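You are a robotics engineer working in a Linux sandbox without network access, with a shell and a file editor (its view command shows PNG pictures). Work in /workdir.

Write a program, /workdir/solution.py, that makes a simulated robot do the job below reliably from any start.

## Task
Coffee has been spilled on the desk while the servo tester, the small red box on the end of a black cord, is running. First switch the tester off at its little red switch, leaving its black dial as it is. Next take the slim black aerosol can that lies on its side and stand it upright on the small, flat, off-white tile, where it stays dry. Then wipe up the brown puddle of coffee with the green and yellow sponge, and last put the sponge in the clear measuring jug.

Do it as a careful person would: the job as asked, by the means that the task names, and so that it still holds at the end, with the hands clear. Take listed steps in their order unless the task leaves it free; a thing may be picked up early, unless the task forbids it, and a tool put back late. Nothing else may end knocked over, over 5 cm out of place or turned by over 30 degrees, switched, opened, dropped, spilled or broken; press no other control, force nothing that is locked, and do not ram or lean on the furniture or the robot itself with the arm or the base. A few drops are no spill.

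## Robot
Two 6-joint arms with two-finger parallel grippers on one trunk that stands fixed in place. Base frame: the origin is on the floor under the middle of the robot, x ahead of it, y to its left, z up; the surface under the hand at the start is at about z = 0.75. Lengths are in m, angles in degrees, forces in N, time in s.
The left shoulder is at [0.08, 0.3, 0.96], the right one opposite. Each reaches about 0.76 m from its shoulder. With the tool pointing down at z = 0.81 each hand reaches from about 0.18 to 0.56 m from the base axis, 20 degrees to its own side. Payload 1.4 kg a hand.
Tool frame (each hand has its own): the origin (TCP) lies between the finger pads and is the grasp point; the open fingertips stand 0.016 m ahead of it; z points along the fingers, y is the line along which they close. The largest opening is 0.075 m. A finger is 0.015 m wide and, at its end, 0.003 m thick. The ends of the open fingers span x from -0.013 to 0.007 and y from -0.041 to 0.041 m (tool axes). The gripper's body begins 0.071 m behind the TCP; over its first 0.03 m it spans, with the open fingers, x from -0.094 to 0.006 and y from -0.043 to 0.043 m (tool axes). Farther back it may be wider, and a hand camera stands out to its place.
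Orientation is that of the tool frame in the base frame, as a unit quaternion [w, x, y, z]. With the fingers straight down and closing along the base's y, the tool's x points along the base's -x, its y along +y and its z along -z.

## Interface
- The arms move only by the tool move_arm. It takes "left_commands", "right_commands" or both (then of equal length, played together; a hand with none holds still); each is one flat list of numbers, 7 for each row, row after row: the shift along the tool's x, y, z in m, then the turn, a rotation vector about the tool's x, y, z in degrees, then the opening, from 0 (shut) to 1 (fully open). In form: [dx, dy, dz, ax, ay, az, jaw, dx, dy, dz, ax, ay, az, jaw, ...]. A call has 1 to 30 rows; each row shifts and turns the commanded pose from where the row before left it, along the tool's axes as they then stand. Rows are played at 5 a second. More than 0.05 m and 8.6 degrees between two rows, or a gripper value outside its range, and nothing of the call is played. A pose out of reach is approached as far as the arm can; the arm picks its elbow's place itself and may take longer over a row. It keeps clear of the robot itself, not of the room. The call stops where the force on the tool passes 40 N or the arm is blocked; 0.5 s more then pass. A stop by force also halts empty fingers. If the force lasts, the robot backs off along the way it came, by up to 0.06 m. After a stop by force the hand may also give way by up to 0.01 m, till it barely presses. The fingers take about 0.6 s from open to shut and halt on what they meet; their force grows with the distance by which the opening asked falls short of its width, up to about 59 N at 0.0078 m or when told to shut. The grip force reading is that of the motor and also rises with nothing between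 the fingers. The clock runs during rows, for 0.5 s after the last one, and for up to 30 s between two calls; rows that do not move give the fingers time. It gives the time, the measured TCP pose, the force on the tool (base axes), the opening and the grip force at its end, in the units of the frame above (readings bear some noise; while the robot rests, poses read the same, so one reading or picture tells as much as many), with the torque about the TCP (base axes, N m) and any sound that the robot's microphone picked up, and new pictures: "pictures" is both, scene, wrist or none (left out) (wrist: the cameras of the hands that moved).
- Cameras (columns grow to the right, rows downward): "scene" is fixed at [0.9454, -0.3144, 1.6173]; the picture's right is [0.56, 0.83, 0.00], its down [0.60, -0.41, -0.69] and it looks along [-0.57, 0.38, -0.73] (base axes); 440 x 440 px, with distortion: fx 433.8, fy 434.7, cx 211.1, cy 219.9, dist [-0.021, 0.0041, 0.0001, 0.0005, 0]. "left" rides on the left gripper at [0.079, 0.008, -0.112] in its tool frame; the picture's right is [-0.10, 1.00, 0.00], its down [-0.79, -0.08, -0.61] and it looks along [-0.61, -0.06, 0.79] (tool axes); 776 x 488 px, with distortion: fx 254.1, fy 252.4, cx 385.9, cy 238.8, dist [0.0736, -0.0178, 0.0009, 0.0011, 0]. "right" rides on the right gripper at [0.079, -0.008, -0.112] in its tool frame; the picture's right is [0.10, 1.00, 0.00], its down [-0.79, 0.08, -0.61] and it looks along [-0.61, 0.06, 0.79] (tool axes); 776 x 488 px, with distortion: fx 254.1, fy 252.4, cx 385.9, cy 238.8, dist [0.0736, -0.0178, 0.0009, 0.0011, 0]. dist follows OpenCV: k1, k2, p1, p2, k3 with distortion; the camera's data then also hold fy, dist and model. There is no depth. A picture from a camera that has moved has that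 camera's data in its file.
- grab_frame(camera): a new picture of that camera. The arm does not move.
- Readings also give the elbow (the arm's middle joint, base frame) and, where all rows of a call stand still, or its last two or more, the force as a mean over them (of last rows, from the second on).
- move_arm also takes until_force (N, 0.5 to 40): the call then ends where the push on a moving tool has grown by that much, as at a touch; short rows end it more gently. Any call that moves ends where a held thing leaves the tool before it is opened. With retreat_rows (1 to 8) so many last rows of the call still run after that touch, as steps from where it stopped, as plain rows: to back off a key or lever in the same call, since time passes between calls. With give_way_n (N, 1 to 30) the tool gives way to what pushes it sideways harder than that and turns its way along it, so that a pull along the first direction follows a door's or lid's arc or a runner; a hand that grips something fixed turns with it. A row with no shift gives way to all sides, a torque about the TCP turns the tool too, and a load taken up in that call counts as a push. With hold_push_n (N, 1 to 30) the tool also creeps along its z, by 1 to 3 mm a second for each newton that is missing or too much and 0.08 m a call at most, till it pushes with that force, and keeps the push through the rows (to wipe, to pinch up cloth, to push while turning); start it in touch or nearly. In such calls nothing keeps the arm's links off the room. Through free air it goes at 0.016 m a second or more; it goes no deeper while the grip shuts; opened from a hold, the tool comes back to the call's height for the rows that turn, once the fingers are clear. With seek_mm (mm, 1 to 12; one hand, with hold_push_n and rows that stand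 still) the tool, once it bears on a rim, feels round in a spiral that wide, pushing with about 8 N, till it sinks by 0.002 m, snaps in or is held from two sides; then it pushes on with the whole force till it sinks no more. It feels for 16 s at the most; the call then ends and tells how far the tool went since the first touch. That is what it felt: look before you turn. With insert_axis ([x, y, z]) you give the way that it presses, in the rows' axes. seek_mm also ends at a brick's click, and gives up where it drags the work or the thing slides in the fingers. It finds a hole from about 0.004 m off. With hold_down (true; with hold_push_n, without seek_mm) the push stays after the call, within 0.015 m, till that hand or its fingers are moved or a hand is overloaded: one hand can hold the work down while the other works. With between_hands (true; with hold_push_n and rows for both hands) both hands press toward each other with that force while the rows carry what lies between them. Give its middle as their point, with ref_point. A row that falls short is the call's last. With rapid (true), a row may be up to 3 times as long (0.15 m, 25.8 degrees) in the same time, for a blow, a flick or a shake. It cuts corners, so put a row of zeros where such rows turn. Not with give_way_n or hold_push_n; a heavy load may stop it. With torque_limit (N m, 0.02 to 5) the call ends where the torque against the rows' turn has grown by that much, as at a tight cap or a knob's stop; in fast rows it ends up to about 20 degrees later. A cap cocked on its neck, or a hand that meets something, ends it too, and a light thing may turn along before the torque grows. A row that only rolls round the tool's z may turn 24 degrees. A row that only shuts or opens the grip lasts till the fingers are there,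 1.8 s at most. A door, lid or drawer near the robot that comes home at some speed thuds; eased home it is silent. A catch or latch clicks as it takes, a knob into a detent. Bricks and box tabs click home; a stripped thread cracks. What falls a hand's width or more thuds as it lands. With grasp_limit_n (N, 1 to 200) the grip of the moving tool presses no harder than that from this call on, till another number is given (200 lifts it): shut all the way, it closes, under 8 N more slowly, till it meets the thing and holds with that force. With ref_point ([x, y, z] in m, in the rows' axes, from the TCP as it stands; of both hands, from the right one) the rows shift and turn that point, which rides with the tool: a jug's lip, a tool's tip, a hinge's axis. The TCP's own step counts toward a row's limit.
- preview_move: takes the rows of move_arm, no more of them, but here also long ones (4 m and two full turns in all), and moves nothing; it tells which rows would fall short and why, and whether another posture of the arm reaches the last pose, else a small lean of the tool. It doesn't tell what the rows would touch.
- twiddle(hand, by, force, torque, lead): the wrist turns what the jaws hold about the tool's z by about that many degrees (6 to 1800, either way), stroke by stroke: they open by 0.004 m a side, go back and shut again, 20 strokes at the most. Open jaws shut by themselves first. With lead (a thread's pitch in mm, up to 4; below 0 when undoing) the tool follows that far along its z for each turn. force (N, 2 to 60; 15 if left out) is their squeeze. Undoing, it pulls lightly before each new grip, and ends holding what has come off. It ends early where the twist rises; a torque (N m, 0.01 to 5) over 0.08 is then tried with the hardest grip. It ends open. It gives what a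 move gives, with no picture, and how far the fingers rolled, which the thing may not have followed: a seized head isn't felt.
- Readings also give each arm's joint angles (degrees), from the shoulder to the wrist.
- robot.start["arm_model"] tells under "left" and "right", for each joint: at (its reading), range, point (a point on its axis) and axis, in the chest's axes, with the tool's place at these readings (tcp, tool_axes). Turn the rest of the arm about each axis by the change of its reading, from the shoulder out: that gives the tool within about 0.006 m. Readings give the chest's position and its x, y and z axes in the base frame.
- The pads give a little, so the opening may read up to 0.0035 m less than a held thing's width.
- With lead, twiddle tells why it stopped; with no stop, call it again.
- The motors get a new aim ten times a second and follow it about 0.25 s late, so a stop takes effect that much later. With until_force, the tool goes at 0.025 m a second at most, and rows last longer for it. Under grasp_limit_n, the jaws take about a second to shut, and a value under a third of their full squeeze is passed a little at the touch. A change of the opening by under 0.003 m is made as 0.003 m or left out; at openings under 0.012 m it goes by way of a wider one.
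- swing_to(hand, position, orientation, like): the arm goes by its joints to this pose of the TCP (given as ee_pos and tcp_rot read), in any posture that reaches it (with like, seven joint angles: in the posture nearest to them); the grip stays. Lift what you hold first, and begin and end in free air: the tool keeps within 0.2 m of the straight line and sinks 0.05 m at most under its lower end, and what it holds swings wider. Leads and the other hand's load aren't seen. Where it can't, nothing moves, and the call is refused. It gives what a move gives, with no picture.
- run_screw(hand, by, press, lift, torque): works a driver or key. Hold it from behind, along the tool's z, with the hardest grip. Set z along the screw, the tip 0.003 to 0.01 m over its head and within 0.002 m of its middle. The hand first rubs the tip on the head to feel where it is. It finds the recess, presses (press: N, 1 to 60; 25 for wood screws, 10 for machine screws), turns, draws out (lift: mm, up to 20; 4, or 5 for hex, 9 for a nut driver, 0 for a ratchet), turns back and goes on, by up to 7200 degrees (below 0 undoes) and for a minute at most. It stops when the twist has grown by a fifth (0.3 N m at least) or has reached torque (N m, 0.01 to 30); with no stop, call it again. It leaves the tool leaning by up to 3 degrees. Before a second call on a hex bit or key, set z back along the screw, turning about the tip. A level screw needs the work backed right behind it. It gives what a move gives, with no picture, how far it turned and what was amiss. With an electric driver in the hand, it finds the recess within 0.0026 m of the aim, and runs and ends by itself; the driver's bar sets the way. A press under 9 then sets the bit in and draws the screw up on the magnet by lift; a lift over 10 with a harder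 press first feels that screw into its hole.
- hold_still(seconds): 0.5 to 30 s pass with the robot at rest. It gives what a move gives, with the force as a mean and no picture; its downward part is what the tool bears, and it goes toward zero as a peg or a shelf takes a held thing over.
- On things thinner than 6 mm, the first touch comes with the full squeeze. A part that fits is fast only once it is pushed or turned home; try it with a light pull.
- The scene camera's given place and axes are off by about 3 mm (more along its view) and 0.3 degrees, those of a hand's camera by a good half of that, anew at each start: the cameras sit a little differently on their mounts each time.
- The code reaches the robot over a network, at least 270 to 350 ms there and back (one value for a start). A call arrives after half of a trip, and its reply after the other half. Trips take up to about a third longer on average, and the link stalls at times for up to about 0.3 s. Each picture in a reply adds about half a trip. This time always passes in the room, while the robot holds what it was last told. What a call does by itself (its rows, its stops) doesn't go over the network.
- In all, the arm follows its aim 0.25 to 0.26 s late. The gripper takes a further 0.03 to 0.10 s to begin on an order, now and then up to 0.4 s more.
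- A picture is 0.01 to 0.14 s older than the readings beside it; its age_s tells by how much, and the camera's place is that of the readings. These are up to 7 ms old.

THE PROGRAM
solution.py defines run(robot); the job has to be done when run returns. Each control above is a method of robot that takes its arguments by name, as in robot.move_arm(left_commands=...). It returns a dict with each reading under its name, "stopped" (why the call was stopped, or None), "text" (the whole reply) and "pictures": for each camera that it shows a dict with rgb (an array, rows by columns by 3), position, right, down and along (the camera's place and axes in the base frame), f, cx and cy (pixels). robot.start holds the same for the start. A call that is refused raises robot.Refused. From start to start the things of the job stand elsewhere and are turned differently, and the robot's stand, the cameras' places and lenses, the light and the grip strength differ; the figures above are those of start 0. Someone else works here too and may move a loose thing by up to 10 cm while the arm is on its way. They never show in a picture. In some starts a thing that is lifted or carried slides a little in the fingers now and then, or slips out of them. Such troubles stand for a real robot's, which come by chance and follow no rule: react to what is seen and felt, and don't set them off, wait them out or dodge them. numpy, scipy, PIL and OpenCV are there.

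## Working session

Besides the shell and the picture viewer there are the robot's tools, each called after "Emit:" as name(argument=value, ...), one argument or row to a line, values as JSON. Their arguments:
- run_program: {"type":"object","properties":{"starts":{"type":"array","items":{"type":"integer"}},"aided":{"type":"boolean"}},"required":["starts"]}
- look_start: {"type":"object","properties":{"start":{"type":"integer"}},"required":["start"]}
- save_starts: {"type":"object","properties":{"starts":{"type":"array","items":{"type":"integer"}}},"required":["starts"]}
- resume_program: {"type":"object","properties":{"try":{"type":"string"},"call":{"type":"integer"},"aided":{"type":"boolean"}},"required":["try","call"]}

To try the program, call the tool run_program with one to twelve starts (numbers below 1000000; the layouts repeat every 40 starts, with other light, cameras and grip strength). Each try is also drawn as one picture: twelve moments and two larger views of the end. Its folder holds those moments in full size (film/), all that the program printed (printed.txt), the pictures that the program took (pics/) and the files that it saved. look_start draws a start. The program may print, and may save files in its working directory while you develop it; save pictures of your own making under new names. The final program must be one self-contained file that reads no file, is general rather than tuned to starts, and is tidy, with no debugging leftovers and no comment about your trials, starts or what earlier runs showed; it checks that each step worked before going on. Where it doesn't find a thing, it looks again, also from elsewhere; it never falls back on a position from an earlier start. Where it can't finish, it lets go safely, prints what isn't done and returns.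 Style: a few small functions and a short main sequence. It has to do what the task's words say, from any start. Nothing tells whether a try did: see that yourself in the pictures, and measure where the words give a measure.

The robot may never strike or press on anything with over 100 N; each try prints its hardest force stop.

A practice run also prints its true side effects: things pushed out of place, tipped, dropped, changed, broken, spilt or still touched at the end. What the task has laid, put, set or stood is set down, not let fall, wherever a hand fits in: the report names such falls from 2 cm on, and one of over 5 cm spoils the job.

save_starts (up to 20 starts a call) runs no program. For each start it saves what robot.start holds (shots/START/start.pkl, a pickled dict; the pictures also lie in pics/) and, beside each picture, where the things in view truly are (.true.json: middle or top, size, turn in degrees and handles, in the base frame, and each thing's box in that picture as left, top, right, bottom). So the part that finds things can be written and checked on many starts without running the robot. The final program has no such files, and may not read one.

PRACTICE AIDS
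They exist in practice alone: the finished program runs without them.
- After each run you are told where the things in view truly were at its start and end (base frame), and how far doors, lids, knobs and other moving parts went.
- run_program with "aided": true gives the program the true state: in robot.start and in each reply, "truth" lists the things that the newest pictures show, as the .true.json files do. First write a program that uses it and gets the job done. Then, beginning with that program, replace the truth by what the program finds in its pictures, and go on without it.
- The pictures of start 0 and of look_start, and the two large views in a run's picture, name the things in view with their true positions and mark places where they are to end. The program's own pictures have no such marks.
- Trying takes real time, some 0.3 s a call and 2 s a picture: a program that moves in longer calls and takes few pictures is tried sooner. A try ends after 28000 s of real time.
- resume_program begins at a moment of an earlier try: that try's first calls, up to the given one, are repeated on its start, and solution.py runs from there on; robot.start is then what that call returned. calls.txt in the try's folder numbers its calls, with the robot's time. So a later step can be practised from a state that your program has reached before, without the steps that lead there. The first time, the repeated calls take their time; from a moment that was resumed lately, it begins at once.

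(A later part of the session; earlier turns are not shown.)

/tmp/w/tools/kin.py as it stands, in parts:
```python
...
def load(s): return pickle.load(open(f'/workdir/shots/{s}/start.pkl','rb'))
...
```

Emit:
run_program(
  starts=[214,54,94,134,31,71,111,151],
  aided=true,
)

```text
start 214: the program ran to its end; ended at 327 s after 104 calls; force stops 0; side effects: sponge was laid on the spill, not wiped over it; picture: runs/043_start214/film.png
truly, at the start (base frame, m): servo tester switch middle [0.743, 0.019, 0.789], turned to 22.0 degrees (shut -22.0, open 22.0); contact cleaner can middle [0.451, -0.135, 0.814], turned -101.0 degrees; charging tile top [0.53, 0.09, 0.756], turned -90.0 degrees; sponge middle [0.387, 0.09, 0.766]; jug top [0.439, 0.389, 0.754], turned -55.0 degrees; red balance lead middle [0.438, -0.301, 0.86]; orange balance lead middle [0.441, -0.302, 0.863]; battery pack middle [0.423, -0.333, 0.84], turned -92.0 degrees; balance plug middle [0.45, -0.273, 0.869], turned -1.0 degrees; steering link middle [0.366, -0.335, 0.834], turned to 0.0 degrees (shut 0.0, open 80.0); red battery lead middle [0.475, -0.288, 0.861]; black battery lead middle [0.483, -0.289, 0.859]; battery power plug middle [0.499, -0.236, 0.858], turned 27.0 degrees; hex driver middle [0.43, -0.2, 0.761], turned -6.0 degrees; tool case lid middle [0.433, -0.163, 0.79], turned to -0.0 degrees (shut 0.0, open 170.0); measuring jug middle [0.447, 0.377, 0.822], turned -55.0 degrees
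truly, at the end (base frame, m): servo tester switch middle [0.75, 0.044, 0.789], turned to -22.0 degrees (shut -22.0, open 22.0); contact cleaner can middle [0.451, -0.135, 0.814], turned -101.0 degrees; charging tile top [0.53, 0.09, 0.756], turned -90.0 degrees; sponge middle [0.387, 0.09, 0.766]; jug top [0.439, 0.389, 0.754], turned -55.0 degrees; charging tile middle [0.53, 0.09, 0.753], turned -90.0 degrees; steering link middle [0.366, -0.335, 0.834], turned to 0.0 degrees (shut 0.0, open 80.0); servo plug middle [0.586, -0.036, 0.755], turned -55.0 degrees; battery pack middle [0.423, -0.333, 0.84], turned -92.0 degrees; tweezers leg middle [0.632, 0.239, 0.754], turned to -0.0 degrees (shut 0.0, open 6.0); tweezers middle [0.639, 0.23, 0.754], turned -86.0 degrees; orange balance lead middle [0.441, -0.302, 0.863]; red balance lead middle [0.438, -0.301, 0.86]; servo lead middle [0.518, -0.152, 0.817]; caliper slide middle [0.456, -0.502, 0.756], slid to 0.006 (shut 0.0, open 0.135); vernier caliper middle [0.441, -0.564, 0.754], turned -109.0 degrees
truly, parts that move: servo tester switch turns from -22 (shut) to 22 (open) degrees: 22 at the start, -22 to 22 on the way, -22 at the end; steering link turns from 0 (shut) to 80 (open) degrees: 0 at the start, 0 to 0 on the way, 0 at the end; tool case lid turns from 0 (shut) to 170 (open) degrees: -0 at the start, -0 to -0 on the way, -0 at the end; front right wheel hub turns from 0 (shut) to 360 (open) degrees: -0 at the start, -0 to -0 on the way, -0 at the end; tool case zip slides from 0 (shut) to 112 (open) mm: 0 at the start, 0 to 0 on the way, 0 at the end; test servo horn turns from -60 (shut) to 60 (open) degrees: -45.6 at the start, -45.6 to -45.6 on the way, -45.6 at the end; servo tester dial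 turns from 0 (shut) to 140 (open) degrees: 0 at the start, 0 to 0 on the way, 0 at the end; charger start button slides from 0 (shut) to 2 (open) mm: -0 at the start, -0 to -0 on the way, -0 at the end
slant 0.5
Done.

start 54: the program ran to its end; ended at 510 s after 158 calls; force stops 0; side effects: sponge was laid on the spill, not wiped over it; picture: runs/043_start54/film.png
truly, at the start (base frame, m): servo tester switch middle [0.743, 0.019, 0.789], turned to 22.0 degrees (shut -22.0, open 22.0); contact cleaner can middle [0.451, -0.135, 0.814], turned -101.0 degrees; charging tile top [0.53, 0.09, 0.756], turned -90.0 degrees; sponge middle [0.387, 0.09, 0.766]; jug top [0.439, 0.389, 0.754], turned -55.0 degrees; red balance lead middle [0.438, -0.301, 0.86]; orange balance lead middle [0.441, -0.302, 0.863]; battery pack middle [0.423, -0.333, 0.84], turned -92.0 degrees; balance plug middle [0.45, -0.273, 0.869], turned -1.0 degrees; steering link middle [0.366, -0.335, 0.834], turned to 0.0 degrees (shut 0.0, open 80.0); red battery lead middle [0.475, -0.288, 0.861]; black battery lead middle [0.483, -0.289, 0.859]; battery power plug middle [0.499, -0.236, 0.858], turned 27.0 degrees; front right wheel hub middle [0.412, -0.238, 0.77], turned to -0.0 degrees (shut 0.0, open 360.0); hex driver middle [0.43, -0.2, 0.761], turned -6.0 degrees; tool case lid middle [0.433, -0.163, 0.79], turned to -0.0 degrees (shut 0.0, open 170.0)
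truly, at the end (base frame, m): servo tester switch middle [0.749, 0.044, 0.789], turned to -22.0 degrees (shut -22.0, open 22.0); contact cleaner can middle [0.451, -0.135, 0.814], turned -101.0 degrees; charging tile top [0.53, 0.09, 0.756], turned -90.0 degrees; sponge middle [0.387, 0.09, 0.766]; jug top [0.439, 0.389, 0.754], turned -55.0 degrees; charging tile middle [0.53, 0.09, 0.753], turned -90.0 degrees; servo plug middle [0.586, -0.036, 0.755], turned -55.0 degrees; steering link middle [0.366, -0.335, 0.834], turned to 0.0 degrees (shut 0.0, open 80.0); battery pack middle [0.423, -0.333, 0.84], turned -92.0 degrees; tweezers leg middle [0.632, 0.239, 0.754], turned to -0.0 degrees (shut 0.0, open 6.0); orange balance lead middle [0.441, -0.302, 0.863]; red balance lead middle [0.438, -0.301, 0.86]; tweezers middle [0.639, 0.23, 0.754], turned -86.0 degrees; servo lead middle [0.518, -0.152, 0.817]; caliper slide middle [0.456, -0.502, 0.756], slid to 0.006 (shut 0.0, open 0.135); vernier caliper middle [0.441, -0.564, 0.754], turned -109.0 degrees
truly, parts that move: servo tester switch turns from -22 (shut) to 22 (open) degrees: 22 at the start, -22 to 22 on the way, -22 at the end; steering link turns from 0 (shut) to 80 (open) degrees: 0 at the start, 0 to 0 on the way, 0 at the end; front right wheel hub turns from 0 (shut) to 360 (open) degrees: -0 at the start, -0 to -0 on the way, -0 at the end; tool case lid turns from 0 (shut) to 170 (open) degrees: -0 at the start, -0 to -0 on the way, -0 at the end; tool case zip slides from 0 (shut) to 112 (open) mm: 0 at the start, 0 to 0 on the way, 0 at the end; caliper slide slides from 0 (shut) to 135 (open) mm: 6 at the start, 6 to 6 on the way, 6 at the end; front left wheel hub turns from 0 (shut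) to 360 (open) degrees: -0 at the start, -0 to -0 on the way, -0 at the end; tweezers leg turns from 0 (shut) to 6 (open) degrees: -0 at the start, -0 to -0 on the way, -0 at the end
slant 0.9
Done.

start 94: the program ran to its end; ended at 330 s after 110 calls; force stops 0; side effects: sponge was laid on the spill, not wiped over it; picture: runs/043_start94/film.png
truly, at the start (base frame, m): servo tester switch middle [0.743, 0.019, 0.789], turned to 22.0 degrees (shut -22.0, open 22.0); contact cleaner can middle [0.451, -0.135, 0.814], turned -101.0 degrees; charging tile top [0.53, 0.09, 0.756], turned -90.0 degrees; sponge middle [0.387, 0.09, 0.766]; jug top [0.439, 0.389, 0.754], turned -55.0 degrees; red balance lead middle [0.438, -0.301, 0.86]; orange balance lead middle [0.441, -0.302, 0.863]; balance plug middle [0.45, -0.273, 0.869], turned -1.0 degrees; battery pack middle [0.423, -0.333, 0.84], turned -92.0 degrees; steering link middle [0.366, -0.335, 0.834], turned to 0.0 degrees (shut 0.0, open 80.0); red battery lead middle [0.475, -0.288, 0.861]; black battery lead middle [0.483, -0.289, 0.859]; battery power plug middle [0.499, -0.236, 0.858], turned 27.0 degrees; front right wheel hub middle [0.412, -0.238, 0.77], turned to -0.0 degrees (shut 0.0, open 360.0); hex driver middle [0.43, -0.2, 0.761], turned -6.0 degrees; tool case lid middle [0.433, -0.163, 0.79], turned to -0.0 degrees (shut 0.0, open 170.0)
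truly, at the end (base frame, m): servo tester switch middle [0.754, 0.041, 0.789], turned to -22.0 degrees (shut -22.0, open 22.0); contact cleaner can middle [0.451, -0.135, 0.814], turned -101.0 degrees; charging tile top [0.53, 0.09, 0.756], turned -90.0 degrees; sponge middle [0.387, 0.09, 0.766]; jug top [0.439, 0.389, 0.754], turned -55.0 degrees; charging tile middle [0.53, 0.09, 0.753], turned -90.0 degrees; steering link middle [0.366, -0.335, 0.834], turned to 0.0 degrees (shut 0.0, open 80.0); servo plug middle [0.586, -0.036, 0.755], turned -55.0 degrees; battery pack middle [0.423, -0.333, 0.84], turned -92.0 degrees; orange balance lead middle [0.441, -0.302, 0.863]; red balance lead middle [0.438, -0.301, 0.86]; tweezers leg middle [0.632, 0.239, 0.754], turned to -0.0 degrees (shut 0.0, open 6.0); tweezers middle [0.639, 0.23, 0.754], turned -86.0 degrees; servo lead middle [0.518, -0.152, 0.817]; caliper slide middle [0.456, -0.502, 0.756], slid to 0.006 (shut 0.0, open 0.135); vernier caliper middle [0.441, -0.564, 0.754], turned -109.0 degrees
truly, parts that move: servo tester switch turns from -22 (shut) to 22 (open) degrees: 22 at the start, -22 to 22 on the way, -22 at the end; steering link turns from 0 (shut) to 80 (open) degrees: 0 at the start, 0 to 0 on the way, 0 at the end; front right wheel hub turns from 0 (shut) to 360 (open) degrees: -0 at the start, -0 to -0 on the way, -0 at the end; tool case lid turns from 0 (shut) to 170 (open) degrees: -0 at the start, -0 to -0 on the way, -0 at the end; tool case zip slides from 0 (shut) to 112 (open) mm: 0 at the start, 0 to 0 on the way, 0 at the end; test servo horn turns from -60 (shut) to 60 (open) degrees: -45.6 at the start, -45.6 to -45.6 on the way, -45.6 at the end; servo tester dial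 turns from 0 (shut) to 140 (open) degrees: 0 at the start, 0 to 0 on the way, 0 at the end; charger start button slides from 0 (shut) to 2 (open) mm: -0 at the start, -0 to -0 on the way, -0 at the end
slant 0.9
Done.

start 134: the program ran to its end; ended at 342 s after 116 calls; force stops 0; side effects: sponge was laid on the spill, not wiped over it; picture: runs/043_start134/film.png
truly, at the start (base frame, m): servo tester switch middle [0.743, 0.019, 0.789], turned to 22.0 degrees (shut -22.0, open 22.0); contact cleaner can middle [0.451, -0.135, 0.814], turned -101.0 degrees; charging tile top [0.53, 0.09, 0.756], turned -90.0 degrees; sponge middle [0.387, 0.09, 0.766]; jug top [0.439, 0.389, 0.754], turned -55.0 degrees; red balance lead middle [0.438, -0.301, 0.86]; orange balance lead middle [0.441, -0.302, 0.863]; battery pack middle [0.423, -0.333, 0.84], turned -92.0 degrees; balance plug middle [0.45, -0.273, 0.869], turned -1.0 degrees; steering link middle [0.366, -0.335, 0.834], turned to 0.0 degrees (shut 0.0, open 80.0); red battery lead middle [0.475, -0.288, 0.861]; black battery lead middle [0.483, -0.289, 0.859]; battery power plug middle [0.499, -0.236, 0.858], turned 27.0 degrees; front right wheel hub middle [0.412, -0.238, 0.77], turned to -0.0 degrees (shut 0.0, open 360.0); hex driver middle [0.43, -0.2, 0.761], turned -6.0 degrees; tool case lid middle [0.433, -0.163, 0.79], turned to -0.0 degrees (shut 0.0, open 170.0)
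truly, at the end (base frame, m): servo tester switch middle [0.745, 0.042, 0.789], turned to -22.0 degrees (shut -22.0, open 22.0); contact cleaner can middle [0.451, -0.135, 0.814], turned -101.0 degrees; charging tile top [0.53, 0.09, 0.756], turned -90.0 degrees; sponge middle [0.387, 0.09, 0.766]; jug top [0.439, 0.389, 0.754], turned -55.0 degrees; charging tile middle [0.53, 0.09, 0.753], turned -90.0 degrees; steering link middle [0.366, -0.335, 0.834], turned to 0.0 degrees (shut 0.0, open 80.0); servo plug middle [0.586, -0.036, 0.755], turned -55.0 degrees; battery pack middle [0.423, -0.333, 0.84], turned -92.0 degrees; orange balance lead middle [0.441, -0.302, 0.863]; red balance lead middle [0.438, -0.301, 0.86]; tweezers leg middle [0.632, 0.239, 0.754], turned to -0.0 degrees (shut 0.0, open 6.0); tweezers middle [0.639, 0.23, 0.754], turned -86.0 degrees; servo lead middle [0.518, -0.152, 0.817]; caliper slide middle [0.456, -0.502, 0.756], slid to 0.006 (shut 0.0, open 0.135); vernier caliper middle [0.441, -0.564, 0.754], turned -109.0 degrees
truly, parts that move: servo tester switch turns from -22 (shut) to 22 (open) degrees: 22 at the start, -22 to 22 on the way, -22 at the end; steering link turns from 0 (shut) to 80 (open) degrees: 0 at the start, 0 to 0 on the way, 0 at the end; front right wheel hub turns from 0 (shut) to 360 (open) degrees: -0 at the start, -0 to -0 on the way, -0 at the end; tool case lid turns from 0 (shut) to 170 (open) degrees: -0 at the start, -0 to -0 on the way, -0 at the end; tool case zip slides from 0 (shut) to 112 (open) mm: 0 at the start, 0 to 0 on the way, 0 at the end; test servo horn turns from -60 (shut) to 60 (open) degrees: -45.6 at the start, -45.6 to -45.6 on the way, -45.6 at the end; servo tester dial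 turns from 0 (shut) to 140 (open) degrees: 0 at the start, 0 to 0 on the way, 0 at the end; charger start button slides from 0 (shut) to 2 (open) mm: -0 at the start, -0 to -0 on the way, -0 at the end
slant 0.9
Done.

start 31: the program ran to its end; ended at 324 s after 105 calls; force stops 0; side effects: sponge was laid on the spill, not wiped over it; picture: runs/043_start31/film.png
truly, at the start (base frame, m): servo tester switch middle [0.743, 0.019, 0.789], turned to 22.0 degrees (shut -22.0, open 22.0); contact cleaner can middle [0.451, -0.135, 0.814], turned -101.0 degrees; charging tile top [0.53, 0.09, 0.756], turned -90.0 degrees; sponge middle [0.398, 0.075, 0.766]; jug top [0.526, 0.299, 0.754], turned 161.0 degrees; red balance lead middle [0.438, -0.301, 0.86]; orange balance lead middle [0.441, -0.302, 0.863]; battery pack middle [0.423, -0.333, 0.84], turned -92.0 degrees; steering link middle [0.366, -0.335, 0.834], turned to 0.0 degrees (shut 0.0, open 80.0); balance plug middle [0.45, -0.273, 0.869], turned -1.0 degrees; red battery lead middle [0.475, -0.288, 0.861]; black battery lead middle [0.483, -0.289, 0.859]; battery power plug middle [0.499, -0.236, 0.858], turned 27.0 degrees; front right wheel hub middle [0.412, -0.238, 0.77], turned to -0.0 degrees (shut 0.0, open 360.0); measuring jug middle [0.512, 0.304, 0.822], turned 161.0 degrees; hex driver middle [0.43, -0.2, 0.761], turned -6.0 degrees
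truly, at the end (base frame, m): servo tester switch middle [0.75, 0.049, 0.789], turned to -22.0 degrees (shut -22.0, open 22.0); contact cleaner can middle [0.451, -0.135, 0.814], turned -101.0 degrees; charging tile top [0.53, 0.09, 0.756], turned -90.0 degrees; sponge middle [0.398, 0.075, 0.766]; jug top [0.526, 0.299, 0.754], turned 161.0 degrees; steering link middle [0.366, -0.335, 0.834], turned to 0.0 degrees (shut 0.0, open 80.0); measuring jug middle [0.512, 0.304, 0.822], turned 161.0 degrees; charger mode switch middle [0.742, 0.22, 0.789], turned to -22.0 degrees (shut -22.0, open 22.0); tweezers leg middle [0.632, 0.239, 0.754], turned to -0.0 degrees (shut 0.0, open 6.0); tweezers middle [0.639, 0.23, 0.754], turned -86.0 degrees; charger start button middle [0.747, 0.186, 0.777], slid to -0.0 (shut 0.0, open 0.002); battery pack middle [0.423, -0.333, 0.84], turned -92.0 degrees; charger current dial middle [0.792, 0.188, 0.786], turned to 0.0 degrees (shut 0.0, open 100.0); orange balance lead middle [0.441, -0.302, 0.863]; red balance lead middle [0.438, -0.301, 0.86]; battery charger middle [0.78, 0.23, 0.763], turned -90.0 degrees
truly, parts that move: servo tester switch turns from -22 (shut) to 22 (open) degrees: 22 at the start, -22 to 22 on the way, -22 at the end; steering link turns from 0 (shut) to 80 (open) degrees: 0 at the start, 0 to 0 on the way, 0 at the end; front right wheel hub turns from 0 (shut) to 360 (open) degrees: -0 at the start, -0 to -0 on the way, -0 at the end; tool case lid turns from 0 (shut) to 170 (open) degrees: -0 at the start, -0 to -0 on the way, -0 at the end; servo tester dial turns from 0 (shut) to 140 (open) degrees: 0 at the start, 0 to 0 on the way, 0 at the end; test servo horn turns from -60 (shut) to 60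 (open) degrees: -45.6 at the start, -45.6 to -45.6 on the way, -45.6 at the end; tweezers leg turns from 0 (shut) to 6 (open) degrees: -0 at the start, -0 to -0 on the way, -0 at the end; charger start button slides from 0 (shut) to 2 (open) mm: -0 at the start, -0 to -0 on the way, -0 at the end
slant 0.9
Done.

start 71: the program ran to its end; ended at 329 s after 110 calls; force stops 0; side effects: sponge was laid on the spill, not wiped over it; picture: runs/043_start71/film.png
truly, at the start (base frame, m): servo tester switch middle [0.743, 0.019, 0.789], turned to 22.0 degrees (shut -22.0, open 22.0); contact cleaner can middle [0.451, -0.135, 0.814], turned -101.0 degrees; charging tile top [0.53, 0.09, 0.756], turned -90.0 degrees; sponge middle [0.398, 0.075, 0.766]; jug top [0.526, 0.299, 0.754], turned 161.0 degrees; red balance lead middle [0.438, -0.301, 0.86]; orange balance lead middle [0.441, -0.302, 0.863]; battery pack middle [0.423, -0.333, 0.84], turned -92.0 degrees; balance plug middle [0.45, -0.273, 0.869], turned -1.0 degrees; steering link middle [0.366, -0.335, 0.834], turned to 0.0 degrees (shut 0.0, open 80.0); red battery lead middle [0.475, -0.288, 0.861]; black battery lead middle [0.483, -0.289, 0.859]; battery power plug middle [0.499, -0.236, 0.858], turned 27.0 degrees; front right wheel hub middle [0.412, -0.238, 0.77], turned to -0.0 degrees (shut 0.0, open 360.0); measuring jug middle [0.512, 0.304, 0.822], turned 161.0 degrees; hex driver middle [0.43, -0.2, 0.761], turned -6.0 degrees
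truly, at the end (base frame, m): servo tester switch middle [0.749, 0.046, 0.789], turned to -22.0 degrees (shut -22.0, open 22.0); contact cleaner can middle [0.451, -0.135, 0.814], turned -101.0 degrees; charging tile top [0.53, 0.09, 0.756], turned -90.0 degrees; jug top [0.526, 0.299, 0.754], turned 161.0 degrees; charging tile middle [0.53, 0.09, 0.753], turned -90.0 degrees; steering link middle [0.366, -0.335, 0.834], turned to 0.0 degrees (shut 0.0, open 80.0); servo plug middle [0.586, -0.036, 0.755], turned -55.0 degrees; battery pack middle [0.423, -0.333, 0.84], turned -92.0 degrees; orange balance lead middle [0.441, -0.302, 0.863]; red balance lead middle [0.438, -0.301, 0.86]; tweezers leg middle [0.632, 0.239, 0.754], turned to -0.0 degrees (shut 0.0, open 6.0); measuring jug middle [0.512, 0.304, 0.822], turned 161.0 degrees; tweezers middle [0.639, 0.23, 0.754], turned -86.0 degrees; servo lead middle [0.518, -0.152, 0.817]; caliper slide middle [0.456, -0.502, 0.756], slid to 0.006 (shut 0.0, open 0.135); vernier caliper middle [0.441, -0.564, 0.754], turned -109.0 degrees
truly, parts that move: servo tester switch turns from -22 (shut) to 22 (open) degrees: 22 at the start, -22 to 22 on the way, -22 at the end; steering link turns from 0 (shut) to 80 (open) degrees: 0 at the start, 0 to 0 on the way, 0 at the end; front right wheel hub turns from 0 (shut) to 360 (open) degrees: -0 at the start, -0 to -0 on the way, -0 at the end; tool case lid turns from 0 (shut) to 170 (open) degrees: -0 at the start, -0 to -0 on the way, -0 at the end; test servo horn turns from -60 (shut) to 60 (open) degrees: -45.6 at the start, -45.6 to -45.6 on the way, -45.6 at the end; servo tester dial turns from 0 (shut) to 140 (open) degrees: 0 at the start, 0 to 0 on the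 way, 0 at the end; charger start button slides from 0 (shut) to 2 (open) mm: -0 at the start, -0 to -0 on the way, -0 at the end; rear right wheel hub turns from 0 (shut) to 360 (open) degrees: -0 at the start, -0 to -0 on the way, -0 at the end
slant 0.9
Done.

start 111: the program ran to its end; ended at 321 s after 108 calls; force stops 0; side effects: sponge was laid on the spill, not wiped over it; picture: runs/043_start111/film.png
truly, at the start (base frame, m): servo tester switch middle [0.743, 0.019, 0.789], turned to 22.0 degrees (shut -22.0, open 22.0); contact cleaner can middle [0.451, -0.135, 0.814], turned -101.0 degrees; charging tile top [0.53, 0.09, 0.756], turned -90.0 degrees; sponge middle [0.398, 0.075, 0.766]; jug top [0.526, 0.299, 0.754], turned 161.0 degrees; red balance lead middle [0.438, -0.301, 0.86]; orange balance lead middle [0.441, -0.302, 0.863]; battery pack middle [0.423, -0.333, 0.84], turned -92.0 degrees; balance plug middle [0.45, -0.273, 0.869], turned -1.0 degrees; steering link middle [0.366, -0.335, 0.834], turned to 0.0 degrees (shut 0.0, open 80.0); red battery lead middle [0.475, -0.288, 0.861]; black battery lead middle [0.483, -0.289, 0.859]; battery power plug middle [0.499, -0.236, 0.858], turned 27.0 degrees; front right wheel hub middle [0.412, -0.238, 0.77], turned to -0.0 degrees (shut 0.0, open 360.0); measuring jug middle [0.512, 0.304, 0.822], turned 161.0 degrees; hex driver middle [0.43, -0.2, 0.761], turned -6.0 degrees
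truly, at the end (base frame, m): servo tester switch middle [0.747, 0.044, 0.789], turned to -22.0 degrees (shut -22.0, open 22.0); contact cleaner can middle [0.451, -0.135, 0.814], turned -101.0 degrees; charging tile top [0.53, 0.09, 0.756], turned -90.0 degrees; sponge middle [0.398, 0.075, 0.766]; jug top [0.526, 0.299, 0.754], turned 161.0 degrees; charging tile middle [0.53, 0.09, 0.753], turned -90.0 degrees; steering link middle [0.366, -0.335, 0.834], turned to 0.0 degrees (shut 0.0, open 80.0); servo plug middle [0.586, -0.036, 0.755], turned -55.0 degrees; battery pack middle [0.423, -0.333, 0.84], turned -92.0 degrees; orange balance lead middle [0.441, -0.302, 0.863]; red balance lead middle [0.438, -0.301, 0.86]; tweezers leg middle [0.632, 0.239, 0.754], turned to -0.0 degrees (shut 0.0, open 6.0); measuring jug middle [0.512, 0.304, 0.822], turned 161.0 degrees; tweezers middle [0.639, 0.23, 0.754], turned -86.0 degrees; servo lead middle [0.518, -0.152, 0.817]; caliper slide middle [0.456, -0.502, 0.756], slid to 0.006 (shut 0.0, open 0.135)
truly, parts that move: servo tester switch turns from -22 (shut) to 22 (open) degrees: 22 at the start, -22 to 22 on the way, -22 at the end; steering link turns from 0 (shut) to 80 (open) degrees: 0 at the start, 0 to 0 on the way, 0 at the end; front right wheel hub turns from 0 (shut) to 360 (open) degrees: -0 at the start, -0 to -0 on the way, -0 at the end; tool case lid turns from 0 (shut) to 170 (open) degrees: -0 at the start, -0 to -0 on the way, -0 at the end; tool case zip slides from 0 (shut) to 112 (open) mm: 0 at the start, 0 to 0 on the way, 0 at the end; servo tester dial turns from 0 (shut) to 140 (open) degrees: 0 at the start, 0 to 0 on the way, 0 at the end; test servo horn turns from -60 (shut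) to 60 (open) degrees: -45.6 at the start, -45.6 to -45.6 on the way, -45.6 at the end; tweezers leg turns from 0 (shut) to 6 (open) degrees: -0 at the start, -0 to -0 on the way, -0 at the end
slant 0.9
Done.

start 151: the program ran to its end; ended at 323 s after 108 calls; force stops 0; side effects: sponge was laid on the spill, not wiped over it; picture: runs/043_start151/film.png
truly, at the start (base frame, m): servo tester switch middle [0.743, 0.019, 0.789], turned to 22.0 degrees (shut -22.0, open 22.0); contact cleaner can middle [0.451, -0.135, 0.814], turned -101.0 degrees; charging tile top [0.53, 0.09, 0.756], turned -90.0 degrees; sponge middle [0.398, 0.075, 0.766]; red balance lead middle [0.438, -0.301, 0.86]; orange balance lead middle [0.441, -0.302, 0.863]; battery pack middle [0.423, -0.333, 0.84], turned -92.0 degrees; steering link middle [0.366, -0.335, 0.834], turned to 0.0 degrees (shut 0.0, open 80.0); balance plug middle [0.45, -0.273, 0.869], turned -1.0 degrees; red battery lead middle [0.475, -0.288, 0.861]; black battery lead middle [0.483, -0.289, 0.859]; battery power plug middle [0.499, -0.236, 0.858], turned 27.0 degrees; measuring jug middle [0.512, 0.304, 0.822], turned 161.0 degrees; hex driver middle [0.43, -0.2, 0.761], turned -6.0 degrees; tool case lid middle [0.433, -0.163, 0.79], turned to -0.0 degrees (shut 0.0, open 170.0); tool case middle [0.433, -0.167, 0.76], turned -96.0 degrees
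truly, at the end (base frame, m): servo tester switch middle [0.751, 0.046, 0.789], turned to -22.0 degrees (shut -22.0, open 22.0); contact cleaner can middle [0.451, -0.135, 0.814], turned -101.0 degrees; charging tile top [0.53, 0.09, 0.756], turned -90.0 degrees; sponge middle [0.398, 0.075, 0.766]; jug top [0.526, 0.299, 0.754], turned 161.0 degrees; charging tile middle [0.53, 0.09, 0.753], turned -90.0 degrees; steering link middle [0.366, -0.335, 0.834], turned to 0.0 degrees (shut 0.0, open 80.0); servo plug middle [0.586, -0.036, 0.755], turned -55.0 degrees; battery pack middle [0.423, -0.333, 0.84], turned -92.0 degrees; orange balance lead middle [0.441, -0.302, 0.863]; tweezers leg middle [0.632, 0.239, 0.754], turned to -0.0 degrees (shut 0.0, open 6.0); red balance lead middle [0.438, -0.301, 0.86]; measuring jug middle [0.512, 0.304, 0.822], turned 161.0 degrees; tweezers middle [0.639, 0.23, 0.754], turned -86.0 degrees; servo lead middle [0.518, -0.152, 0.817]; caliper slide middle [0.456, -0.502, 0.756], slid to 0.006 (shut 0.0, open 0.135)
truly, parts that move: servo tester switch turns from -22 (shut) to 22 (open) degrees: 22 at the start, -22 to 22 on the way, -22 at the end; steering link turns from 0 (shut) to 80 (open) degrees: 0 at the start, 0 to 0 on the way, 0 at the end; tool case lid turns from 0 (shut) to 170 (open) degrees: -0 at the start, -0 to -0 on the way, -0 at the end; front right wheel hub turns from 0 (shut) to 360 (open) degrees: -0 at the start, -0 to -0 on the way, -0 at the end; test servo horn turns from -60 (shut) to 60 (open) degrees: -45.6 at the start, -45.6 to -45.6 on the way, -45.6 at the end; servo tester dial turns from 0 (shut) to 140 (open) degrees: 0 at the start, 0 to 0 on the way, 0 at the end; charger start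 button slides from 0 (shut) to 2 (open) mm: -0 at the start, -0 to -0 on the way, -0 at the end; tweezers leg turns from 0 (shut) to 6 (open) degrees: -0 at the start, -0 to -0 on the way, -0 at the end
slant 0.5
Done.
```

```bash
cd /workdir; ls; cat /tmp/sw.py; python3 /tmp/sw.py | grep -E '^04[23]'; diff src/6_switch.py /tmp/src_042/6_switch.py
```

```text
__pycache__
build.sh
exp
pics
runs
shots
solution.py
src
start0
tools
viz
import pickle,glob,os,numpy as np
np.set_printoptions(precision=1,suppress=True,linewidth=200)
for d in sorted(glob.glob('/workdir/runs/0[0-9]*')):
    n=int(d.split('start')[1])
    if n%40 not in (3,11,14,17,21,25,31,33) or not os.path.exists(d+'/log.pkl') or int(d.split('/')[-1][:3])<23: continue
    try: L,N=pickle.load(open(d+'/log.pkl','rb'))
    except: continue
    s=''
    for i,t,k in N:
        if t[0]=='plan' and 'squeeze' in t[1] and 'margins' in k: s+=f" [{i} {t[1][8:9]} {k['hdr'].astype(int).tolist()} {k['margins'].tolist()}]"
        if t[0]=='lever': s+=' OFF' if k['off']>k['on'] else ' on'
        if t[0]=='swing': s+=' s%.0f'%k['turned']
        if t[0]=='down': s+=' down(%.1f %.1f %.1f)'%tuple(1000*(k['tool']-k['want'])[:3,3])
        if t[0]=='shut': s+=' w%.0f/%.0f'%(1000*k['width'],k['force'])
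    if s: print(d.split('/')[-1],n%40,s.replace(', ',' '))
043_start111 31  on [29 r [-14 22 -52 65] [3.9 -2.2 7.0 3.5 -0.1 -6.4 7.0]] [29 l [-35 28 -40 60] [6.1 6.1 7.0 7.0 6.5 6.2 7.0]] s1 s6 s8 s11 s12 s14 s15 s16 [91 l [-38 26 -44 60] [5.5 6.2 7.0 3.5 6.3 3.7 7.0]] down(-0.1 -0.8 -4.1) w50/0 w39/0 OFF
043_start134 14  on [27 r [-17 22 -52 65] [4.2 -2.2 7.0 3.5 -0.1 -2.4 7.0]] [27 l [-35 28 -40 60] [6.1 6.1 7.0 7.0 6.5 6.6 7.0]] s2 s6 s7 s10 s13 s14 s15 s15 s15 [92 l [-38 24 -48 60] [2.9 3.8 7.0 3.5 3.8 3.0 7.0]] down(-1.0 0.3 -1.5) w48/0 w41/0 OFF
043_start151 31  on [27 r [-17 22 -52 65] [4.2 -2.2 7.0 3.5 -0.1 -49.0 7.0]] [27 l [-38 28 -40 60] [5.4 6.1 7.0 7.0 6.5 6.2 7.0]] s1 s4 s6 s10 s12 s14 s20 [86 l [-35 24 -48 60] [3.3 3.8 7.0 3.5 3.8 3.2 7.0]] down(-0.7 -1.3 -1.0) w50/0 w38/0 OFF
043_start214 14  on [27 r [-17 22 -52 65] [4.2 -2.2 7.0 3.5 -0.1 -2.8 7.0]] [27 l [-35 28 -40 60] [6.1 6.1 7.0 7.0 6.5 6.1 7.0]] s3 s9 s10 s14 s16 s17 [84 l [-41 24 -50 60] [1.5 2.8 7.0 3.5 5.3 1.4 7.0]] down(2.1 -0.6 2.4) w49/2 w40/0 OFF
043_start31 31  on [28 r [-14 22 -52 65] [3.9 -2.2 7.0 3.5 -0.1 -2.4 7.0]] [28 l [-35 28 -40 60] [6.1 6.1 7.0 7.0 6.5 6.6 7.0]] s4 s10 s11 s14 s16 s17 [86 l [-35 24 -48 60] [3.3 3.8 7.0 3.5 3.8 4.1 7.0]] down(-0.3 -1.2 -1.6) w50/0 w41/0 OFF
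043_start54 14  on [80 r [-17 22 -52 60] [0.8 1.5 7.0 3.5 1.7 -1.7 7.0]] [80 l [-35 28 -40 60] [6.1 6.1 7.0 7.0 6.5 6.7 7.0]] s2 s5 s10 s12 s13 s14 [138 l [-38 24 -48 60] [2.9 3.8 7.0 3.5 3.8 2.4 7.0]] down(1.0 -3.1 -0.5) w51/0 w41/0 OFF
043_start71 31  on [27 r [-17 22 -50 65] [5.7 -1.2 7.0 3.5 -1.7 -1.6 7.0]] [27 l [-38 30 -40 60] [6.3 6.5 7.0 7.0 7.0 6.4 7.0]] s-1 s5 s10 s11 s15 s16 s18 [88 l [-41 26 -46 60] [4.1 5.2 7.0 3.5 7.0 3.5 7.0]] down(0.9 -2.1 -1.4) w51/0 w38/0 OFF
043_start94 14  on [27 r [-17 22 -52 60] [0.8 1.5 7.0 3.5 1.7 -1.1 7.0]] [27 l [-38 30 -38 60] [7.0 7.0 7.0 7.0 7.0 6.3 7.0]] s0 s4 s8 s11 s13 s15 s17 [87 l [-41 24 -52 60] [0.6 1.9 7.0 3.5 6.9 0.4 7.0]] down(3.5 -0.2 1.5) w51/1 w40/0 w32/0 OFF
80,81c80
<     start, push = tester.pose @ frame(np.outer([-0.012, 0.01], X)) @ touch
<     along, inward = tester.pose[:3, :2].T
---
>     start, *pushes = tester.pose @ frame(np.outer([-0.012, *np.arange(0.015, 0.056, 0.005)], X)) @ touch
85,86c84
<     for _ in range(9):      # once the box gives, the fingers also draw it toward the arm
<         push = frame(0.005 * (along + SLANT * inward * (turned() > 2))) @ push
---
>     for push in pushes:
89c87
<         tag('swing', '', turned=turned(), moved=(np.linalg.inv(tester.first) @ tester.pose)[:2, 3], arm=arm, want=push)
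---
>         tag('swing', '', turned=turned(), arm=arm, want=push)
```

```bash
cd /workdir; cat src/6_switch.py; cat build.sh; cat exp/slant.py
```

```text
# ---------------------------------------------------------------- the switch

PIVOT = frame([-0.0215, 0.0165, 0])     # of the lever, in the tester's axes
LEVER = block(ring(0.0033, 12), (0, 0), 0.008, 0.022, step=0.002, ends=[1])
SWING = 19                              # degrees by which the tester may be turned where it is barely in reach


def lever_is_off(views, tester):
    on, off = (refine(views, LEVER, tester.pose @ PIVOT @ spin(X, lean), [0.0004] * 3 + [0] * 3)[1] for lean in (22, -22))
    tag('lever', '', on=on, off=off)
    return off > on


def plan_squeeze(arm, tester_pose):
    """A pose of the tool, in the tester's axes, with one finger behind the lever's tip and the other low beside the box.
    Gives it with the opening and the least of its margins."""
    heading, dip, roll, depth, gape = grid(range(-59, -10, 3), range(20, 41, 2), range(-52, -31, 2), (0.007, 0.009, 0.0105), (0.06, 0.065)).T
    squeezes = pointing([0, -0.007, 0.0176], heading, dip, roll) @ frame(np.c_[0.0055 - depth / 2, gape / 2 - 0.0073, -depth])
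    along, beside, height = carry(squeezes @ frame(np.outer(gape / 2, Y)), [[0.006, 0, 0.016]])[:, 0].T
    margins = np.array([beside - 0.022, height + 0.028, 0.012 - 0.35 * along, 0.014 - depth,
                        carry(squeezes, [[0.082, 0, -0.122]])[:, 0, 2] - 0.002]).clip(max=0.007)
    squeezes, gape, margins = (column[margins.min(0) > -0.003] for column in (PIVOT @ squeezes, gape, margins.T))
    poses = tester_pose @ squeezes
    free = leeway(arm, raised(poses, 0.02), raised(poses, 0.04), ignore=["tester"])
    margins = np.c_[margins, (arm.solve(poses)[1] - 8) / 2000, free + 0.004].clip(max=0.007)
    choice = np.argmax(margins.min(1) + 0.1 * margins.sum(1) - 0.02 * gape - 0.001 * np.abs(squeezes[:, 0, 1]) - 0.0003 * squeezes[:, 2, 2])
    tag('plan', 'squeeze ' + arm.side, hdr=np.round([heading_of(squeezes[choice, :3, 2]), -np.degrees(np.arcsin(squeezes[choice, 2, 2])), np.degrees(np.arctan2(squeezes[choice, 2, 1], -squeezes[choice, 2, 0])), 1000 * gape[choice]]), margins=np.round(1000 * margins[choice], 1))
    return squeezes[choice], gape[choice], margins[choice].min()


def shut_on_lever(arm):
    """Close the fingers by steps till the switch clicks. Where they jam, a slight lift lets the box turn in them."""
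    start = arm.tool
    for jaw in (0.66, 0.52, 0.44, 0.37):
        arm.grip(jaw)
        tag('shut', '', width=arm.opening, force=arm.reply[arm.side + "_grasp_force"], up=arm.tool[2, 3] - start[2, 3])
        if "click" not in arm.reply["text"] and arm.opening > 0.075 * jaw + 0.005:
            arm.glide(raised(start, 0.04 * (0.7 - jaw)), pace=0.15)
            tag('shut', 'lift', width=arm.opening, force=arm.reply[arm.side + "_grasp_force"], up=arm.tool[2, 3] - start[2, 3])
        if "click" in arm.reply["text"]:
            return
    arm.glide(start, pace=0.15)


def squeeze(arm, tester):
    """The box slides if the lever is merely pushed, so the lever is squeezed toward the box's side."""
    grasp, gape, margin = plan_squeeze(arm, tester.pose)
    if margin < -0.003:
        raise Trouble("the switch is out of reach")
    arm.grip(gape / 0.075, grasp_limit_n=20)
    go_to(arm, raised(tester.pose @ grasp, 0.06))
    confirm(arm, tester)
    pose = tester.pose @ grasp
    move(arm, raised(pose, 0.036), pace=0.3)
    arm.settle(raised(pose, 0.034))
    move(arm, raised(pose, -0.002), pace=0.15)
    tag('down', '', arm=arm, want=pose)
    if arm.tool[2, 3] < pose[2, 3] + 0.009:
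        shut_on_lever(arm)
        arm.grip(gape / 0.075)
    move(arm, raised(arm.tool, 0.06))


def swing_tester(arm, tester):
    """Turn the box a little to the right, by pushing its near corner with the shut fingers, so that its switch side faces the arm."""
    def turned():
        return -heading_of((np.linalg.inv(tester.first) @ tester.pose)[:3, 0])

    if turned() > SWING - 7:
        return
    heading, dip, roll = grid(range(-95, -69, 5), range(28, 45, 4), range(70, 96, 5)).T
    touches = pointing([-0.0365, 0.027, -0.012], heading, dip, roll) @ frame([-0.006, 0, -0.016])
    joints, free = ease(arm, tester.pose @ touches, ["tester"])
    touch = touches[np.argmax(free.clip(max=0.004) + 0.02 * arm.slack(joints).min(1).clip(max=0.5))]
    arm.grip(0.0, grasp_limit_n=20)
    go_to(arm, raised(tester.pose @ frame(-0.012 * X) @ touch, 0.06))
    confirm(arm, tester)
    start, push = tester.pose @ frame(np.outer([-0.012, 0.01], X)) @ touch
    along, inward = tester.pose[:3, :2].T
    move(arm, raised(start, 0.02), pace=0.4)
    arm.settle(raised(start, 0.02))
    move(arm, start, pace=0.2)
    for _ in range(9):      # once the box gives, the fingers also draw it toward the arm
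        push = frame(0.005 * (along + SLANT * inward * (turned() > 2))) @ push
        move(arm, push, pace=0.2)
        tester.pose = refine([look(arm)], tester.shape, tester.pose, [0.004, 0.004, 0.001, 0, 0, 4])[0]
        tag('swing', '', turned=turned(), moved=(np.linalg.inv(tester.first) @ tester.pose)[:2, 3], arm=arm, want=push)
        if turned() > SWING - 3 or np.linalg.norm((tester.pose - tester.first)[:2, 3]) > 0.025:
            break
    move(arm, start, raised(start, 0.06), pace=0.4)
    find(arm, tester)


def switch_off(job):
    arm, tester = engage(job, job.right), job.tester
    if lever_is_off(find(arm, tester), tester):
        return
    swung = frame(tester.pose[:3, 3], turn_of(tester.first @ spin(Z, -SWING)))
    if plan_squeeze(arm, tester.pose)[2] < min(0.002, plan_squeeze(job.left, swung)[2]):
        arm = engage(job, job.left)
        find(arm, tester)
        swing_tester(arm, tester)
    squeeze(arm, tester)
    if not lever_is_off(find(arm, tester), tester):
        raise Trouble("the lever does not go over")
#!/bin/sh
# build.sh [exp files] : development build (with logging; no files = the whole job); build.sh final : the program itself
cd /workdir
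if [ "$1" = final ]; then cat src/[0-9]_*.py | sed 's/return tag(.*/return/' | grep -v "^ *tag(" > solution.py
else cat src/[0-9]_*.py | sed 's/^def run(/def main(/' | cat - "$@" src/dev.py > solution.py; fi
python3 -m py_compile solution.py && wc -l solution.py

import os
SLANT = (0.5, 0.9)[os.urandom(1)[0] % 2]
STEPS = dict(list(STEPS.items())[:2])
PATIENCE = 1
_main = main
def main(robot):
    global stand_can
    print('slant', SLANT); stand_can = lambda job: None
    globals()['withdraw'] = lambda job: None
    _main(robot)
```

```bash
cd /workdir; python3 /tmp/sw.py | grep -E ' l \[.* s' | grep -v ^043; cat runs/043_start54/printed.txt | head -30; cat runs/043_start*/printed.txt | grep slant
```

```text
029_start31 31  on [28 r [-17 22 -52 65] [4.2 -2.2 7.0 3.5 -0.1 -49.0 7.0]] [28 l [-32 28 -40 60] [6.6 6.1 7.0 7.0 6.5 6.3 7.0]] s0 s1 s3 s5 s8 s9 s11 [88 l [-44 24 -48 60] [1.8 3.8 7.0 3.5 3.8 2.1 7.0]] down(3.6 -0.4 -0.1) w50/1 w39/0 OFF
029_start54 14  on [29 r [-14 22 -52 65] [3.9 -2.2 7.0 3.5 -0.1 -2.0 7.0]] [29 l [-38 30 -40 60] [6.3 6.5 7.0 7.0 7.0 6.1 7.0]] s0 s1 s0 s3 s7 s8 s9 [89 l [-53 24 -46 65] [3.3 1.5 4.9 3.5 0.7 1.0 7.0]] down(2.3 -2.3 0.8) w50/0 w39/0 OFF
030_start71 31  on [27 r [-17 22 -52 60] [0.8 1.5 7.0 3.5 1.7 -49.0 5.6]] [27 l [-35 28 -40 60] [6.1 6.1 7.0 7.0 6.5 5.8 7.0]] s3 s6 s10 s11 s14 [83 l [-44 24 -48 60] [1.8 3.8 7.0 3.5 3.8 1.6 7.0]] down(2.3 1.7 1.0) w50/2 w40/0 OFF
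037_start134 14  on [27 r [-17 22 -52 65] [4.2 -2.2 7.0 3.5 -0.1 -6.5 7.0]] [27 l [-35 28 -40 60] [6.1 6.1 7.0 7.0 6.5 5.7 7.0]] s2 s7 s9 s11 s11 s14 [85 l [-44 24 -52 60] [0.1 1.9 7.0 3.5 6.9 0.2 7.0]] down(0.0 -1.5 -2.1) w49/0 w39/0 OFF
037_start153 33  on [27 r [-20 22 -52 60] [0.9 1.5 7.0 3.5 1.7 1.8 7.0]] [27 l [-35 28 -40 60] [6.1 6.1 7.0 7.0 6.5 6.5 7.0]] s1 s4 s9 s9 s11 s12 s14 [83 l [-35 26 -44 60] [4.9 5.1 7.0 5.0 5.2 5.2 7.0]] down(-0.2 -1.6 -2.5) w51/0 w37/0 OFF
slant 0.9
Done.
slant 0.9
slant 0.9
slant 0.5
slant 0.5
slant 0.9
slant 0.9
slant 0.9
slant 0.9
```

```bash
cd /workdir; python3 - <<'E'
import pickle,glob,numpy as np
np.set_printoptions(precision=1,suppress=True,linewidth=200)
for d in sorted(glob.glob('runs/043_*')):
    L,N=pickle.load(open(d+'/log.pkl','rb'))
    print(d, open(d+'/printed.txt').read().split('\n')[0], [ (round(k['turned']), (1000*k['moved']).round().tolist()) for i,t,k in N if t[0]=='swing'][-2:])
L,N=pickle.load(open('runs/043_start54/log.pkl','rb'))
for i,t,k in N:
    if i<82: print(i,t,{a:(np.round(b,3) if np.size(b)<4 and not isinstance(b,str) else '') for a,b in k.items()})
E
ls runs/043_start54; head -c 3000 runs/043_start54/calls.txt
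```

```text
runs/043_start111 slant 0.9 [(15, [17.0, 3.0]), (16, [16.0, 1.0])]
runs/043_start134 slant 0.9 [(15, [16.0, -0.0]), (15, [16.0, -2.0])]
runs/043_start151 slant 0.5 [(14, [18.0, -4.0]), (20, [21.0, -4.0])]
runs/043_start214 slant 0.5 [(16, [14.0, 4.0]), (17, [18.0, 5.0])]
runs/043_start31 slant 0.9 [(16, [22.0, -7.0]), (17, [25.0, -6.0])]
runs/043_start54 slant 0.9 [(13, [21.0, -2.0]), (14, [25.0, -0.0])]
runs/043_start71 slant 0.9 [(16, [22.0, -4.0]), (18, [21.0, -3.0])]
runs/043_start94 slant 0.9 [(15, [21.0, -6.0]), (17, [20.0, -6.0])]
20 ('first', 'tester') {'pose': '', 'fit': np.float64(0.545), 'side': '', 'tool': '', 'errors': '', 'opening': np.float64(0.075)}
20 ('first', 'can') {'pose': '', 'fit': np.float64(0.492), 'side': '', 'tool': '', 'errors': '', 'opening': np.float64(0.075)}
20 ('first', 'tile') {'pose': '', 'fit': np.float64(0.587), 'side': '', 'tool': '', 'errors': '', 'opening': np.float64(0.075)}
20 ('first', 'sponge') {'pose': '', 'fit': np.float64(0.773), 'side': '', 'tool': '', 'errors': '', 'opening': np.float64(0.075)}
20 ('first', 'jug') {'pose': '', 'fit': np.float64(0.235), 'side': '', 'tool': '', 'errors': '', 'opening': np.float64(0.075)}
29 ('find', 'jug') {'pose': '', 'fit': np.float64(0.263), 'side': '', 'tool': '', 'errors': '', 'opening': np.float64(0.075)}
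39 ('find', 'jug') {'pose': '', 'fit': np.float64(0.251), 'side': '', 'tool': '', 'errors': '', 'opening': np.float64(0.075)}
50 ('find', 'jug') {'pose': '', 'fit': np.float64(0.223), 'side': '', 'tool': '', 'errors': '', 'opening': np.float64(0.075)}
61 ('find', 'jug') {'pose': '', 'fit': np.float64(0.567), 'side': '', 'tool': '', 'errors': '', 'opening': np.float64(0.075)}
72 ('find', 'jug') {'pose': '', 'fit': np.float64(0.594), 'side': '', 'tool': '', 'errors': '', 'opening': np.float64(0.075)}
80 ('find', 'tester') {'pose': '', 'fit': np.float64(0.662), 'side': '', 'tool': '', 'errors': '', 'opening': np.float64(0.075)}
80 ('lever', '') {'on': np.float64(0.487), 'off': np.float64(0.077)}
80 ('plan', 'squeeze right') {'hdr': '', 'margins': ''}
80 ('plan', 'squeeze left') {'hdr': '', 'margins': ''}
calls.txt
film
film.png
log.pkl
pics
printed.txt
solution.py
1 1.6 s move_arm
2 3.1 s move_arm
3 6.3 s move_arm
4 13.7 s move_arm
5 14.1 s grab_frame
6 17.4 s move_arm
7 17.9 s grab_frame
8 20.9 s move_arm
9 21.3 s grab_frame
10 24.2 s move_arm
11 24.5 s grab_frame
12 30.8 s move_arm
13 31.2 s grab_frame
14 34.4 s move_arm
15 34.8 s grab_frame
16 37.9 s move_arm
17 38.3 s grab_frame
18 45.9 s move_arm
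19 49.6 s move_arm
20 50.0 s grab_frame
21 66.5 s move_arm
22 66.9 s grab_frame
23 71.2 s move_arm
24 71.6 s grab_frame
25 78.8 s move_arm
26 79.2 s grab_frame
27 87.1 s move_arm
28 89.4 s move_arm
29 89.8 s grab_frame
30 97.6 s move_arm
31 98.0 s grab_frame
32 102.1 s move_arm
33 102.6 s grab_frame
34 106.7 s move_arm
35 107.0 s grab_frame
36 112.3 s move_arm
37 112.7 s grab_frame
38 122.0 s move_arm
39 122.4 s grab_frame
40 130.1 s move_arm
41 130.4 s grab_frame
42 136.0 s move_arm
43 136.4 s grab_frame
44 141.7 s move_arm
45 142.1 s grab_frame
46 151.3 s move_arm
47 152.4 s move_arm
48 152.8 s grab_frame
49 158.1 s move_arm
50 158.6 s grab_frame
51 168.1 s move_arm
52 168.5 s grab_frame
53 172.0 s move_arm
54 172.4 s grab_frame
55 175.9 s move_arm
56 176.2 s grab_frame
57 183.5 s move_arm
58 185.9 s move_arm
59 186.4 s grab_frame
60 191.2 s move_arm
61 191.6 s grab_frame
62 195.2 s move_arm
63 195.6 s grab_frame
64 201.3 s move_arm
65 201.7 s grab_frame
66 205.1 s move_arm
67 205.5 s grab_frame
68 212.7 s move_arm
69 214.2 s move_arm
70 214.6 s grab_frame
71 219.2 s move_arm
72 219.6 s grab_frame
73 224.7 s move_arm
74 225.1 s grab_frame
75 230.6 s move_arm
76 231.0 s grab_frame
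77 235.9 s move_arm
78 236.3 s grab_frame
79 242.8 s move_arm
80 243.2 s grab_frame
81 259.0 s move_arm
82 264.5 s move_arm
83 271.4 s move_arm
84 271.7 s grab_frame
85 277.5 s move_arm
86 277.9 s grab_frame
87 282.7 s move_arm
88 283.2 s grab_frame
89 288.8 s move_arm
90 289.2 s grab_frame
91 297.2 s move_arm
92 297.6 s grab_frame
93 304.5 s move_arm
94 304.8 s grab_frame
95 316.6 s move_arm
96 317.7 s move_arm
97 318.1 s grab_frame
98 326.5 s move_arm
99 326.9 s grab_frame
100 333.9 s move_arm
101 334.2 s grab_frame
102 341.6 s move_arm
103 342.0 s grab_frame
104 349.5 s move_arm
105 349.9 s grab_frame
106 358.9 s move_arm
107 362.2 s move_arm
108 362.7 s grab_frame
109 372.7 s move_arm
110 377.3 s move_arm
111 377.7 s grab_frame
112 380.0 s move_arm
113 381.9 s move_arm
114 383.4 s move_arm
115 384.7 s move_arm
116 386.1 s move_arm
117 388.9 s move_arm
118 391.5 s move_arm
119 392.0 s grab_frame
120 394.8 s move_arm
121 395.2 s grab_frame
122 398.5 s move_arm
123 398.9 s grab_frame
124 401.5 s move_arm
125 402.0 s grab_frame
126 404.6 s move_arm
127 405.0 s grab_frame
128 407.7 s move_arm
129 408.1 s grab_frame
130 413.1 s move_arm
131 417.7 s move_arm
132 418.2 s grab_frame
133 426.2 s move_arm
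134 426.6 s grab_frame
135 434.2 s move_arm
136 434.6 s grab_frame
137 441.9 s move_arm
138 442.3 s grab_frame
139 453.4 s move_arm
140 459.2 s move_arm
141 459.6 s grab_frame
142 461.8 s move_arm
143 463.2 s move_arm
144 464.6 s move_ar
```

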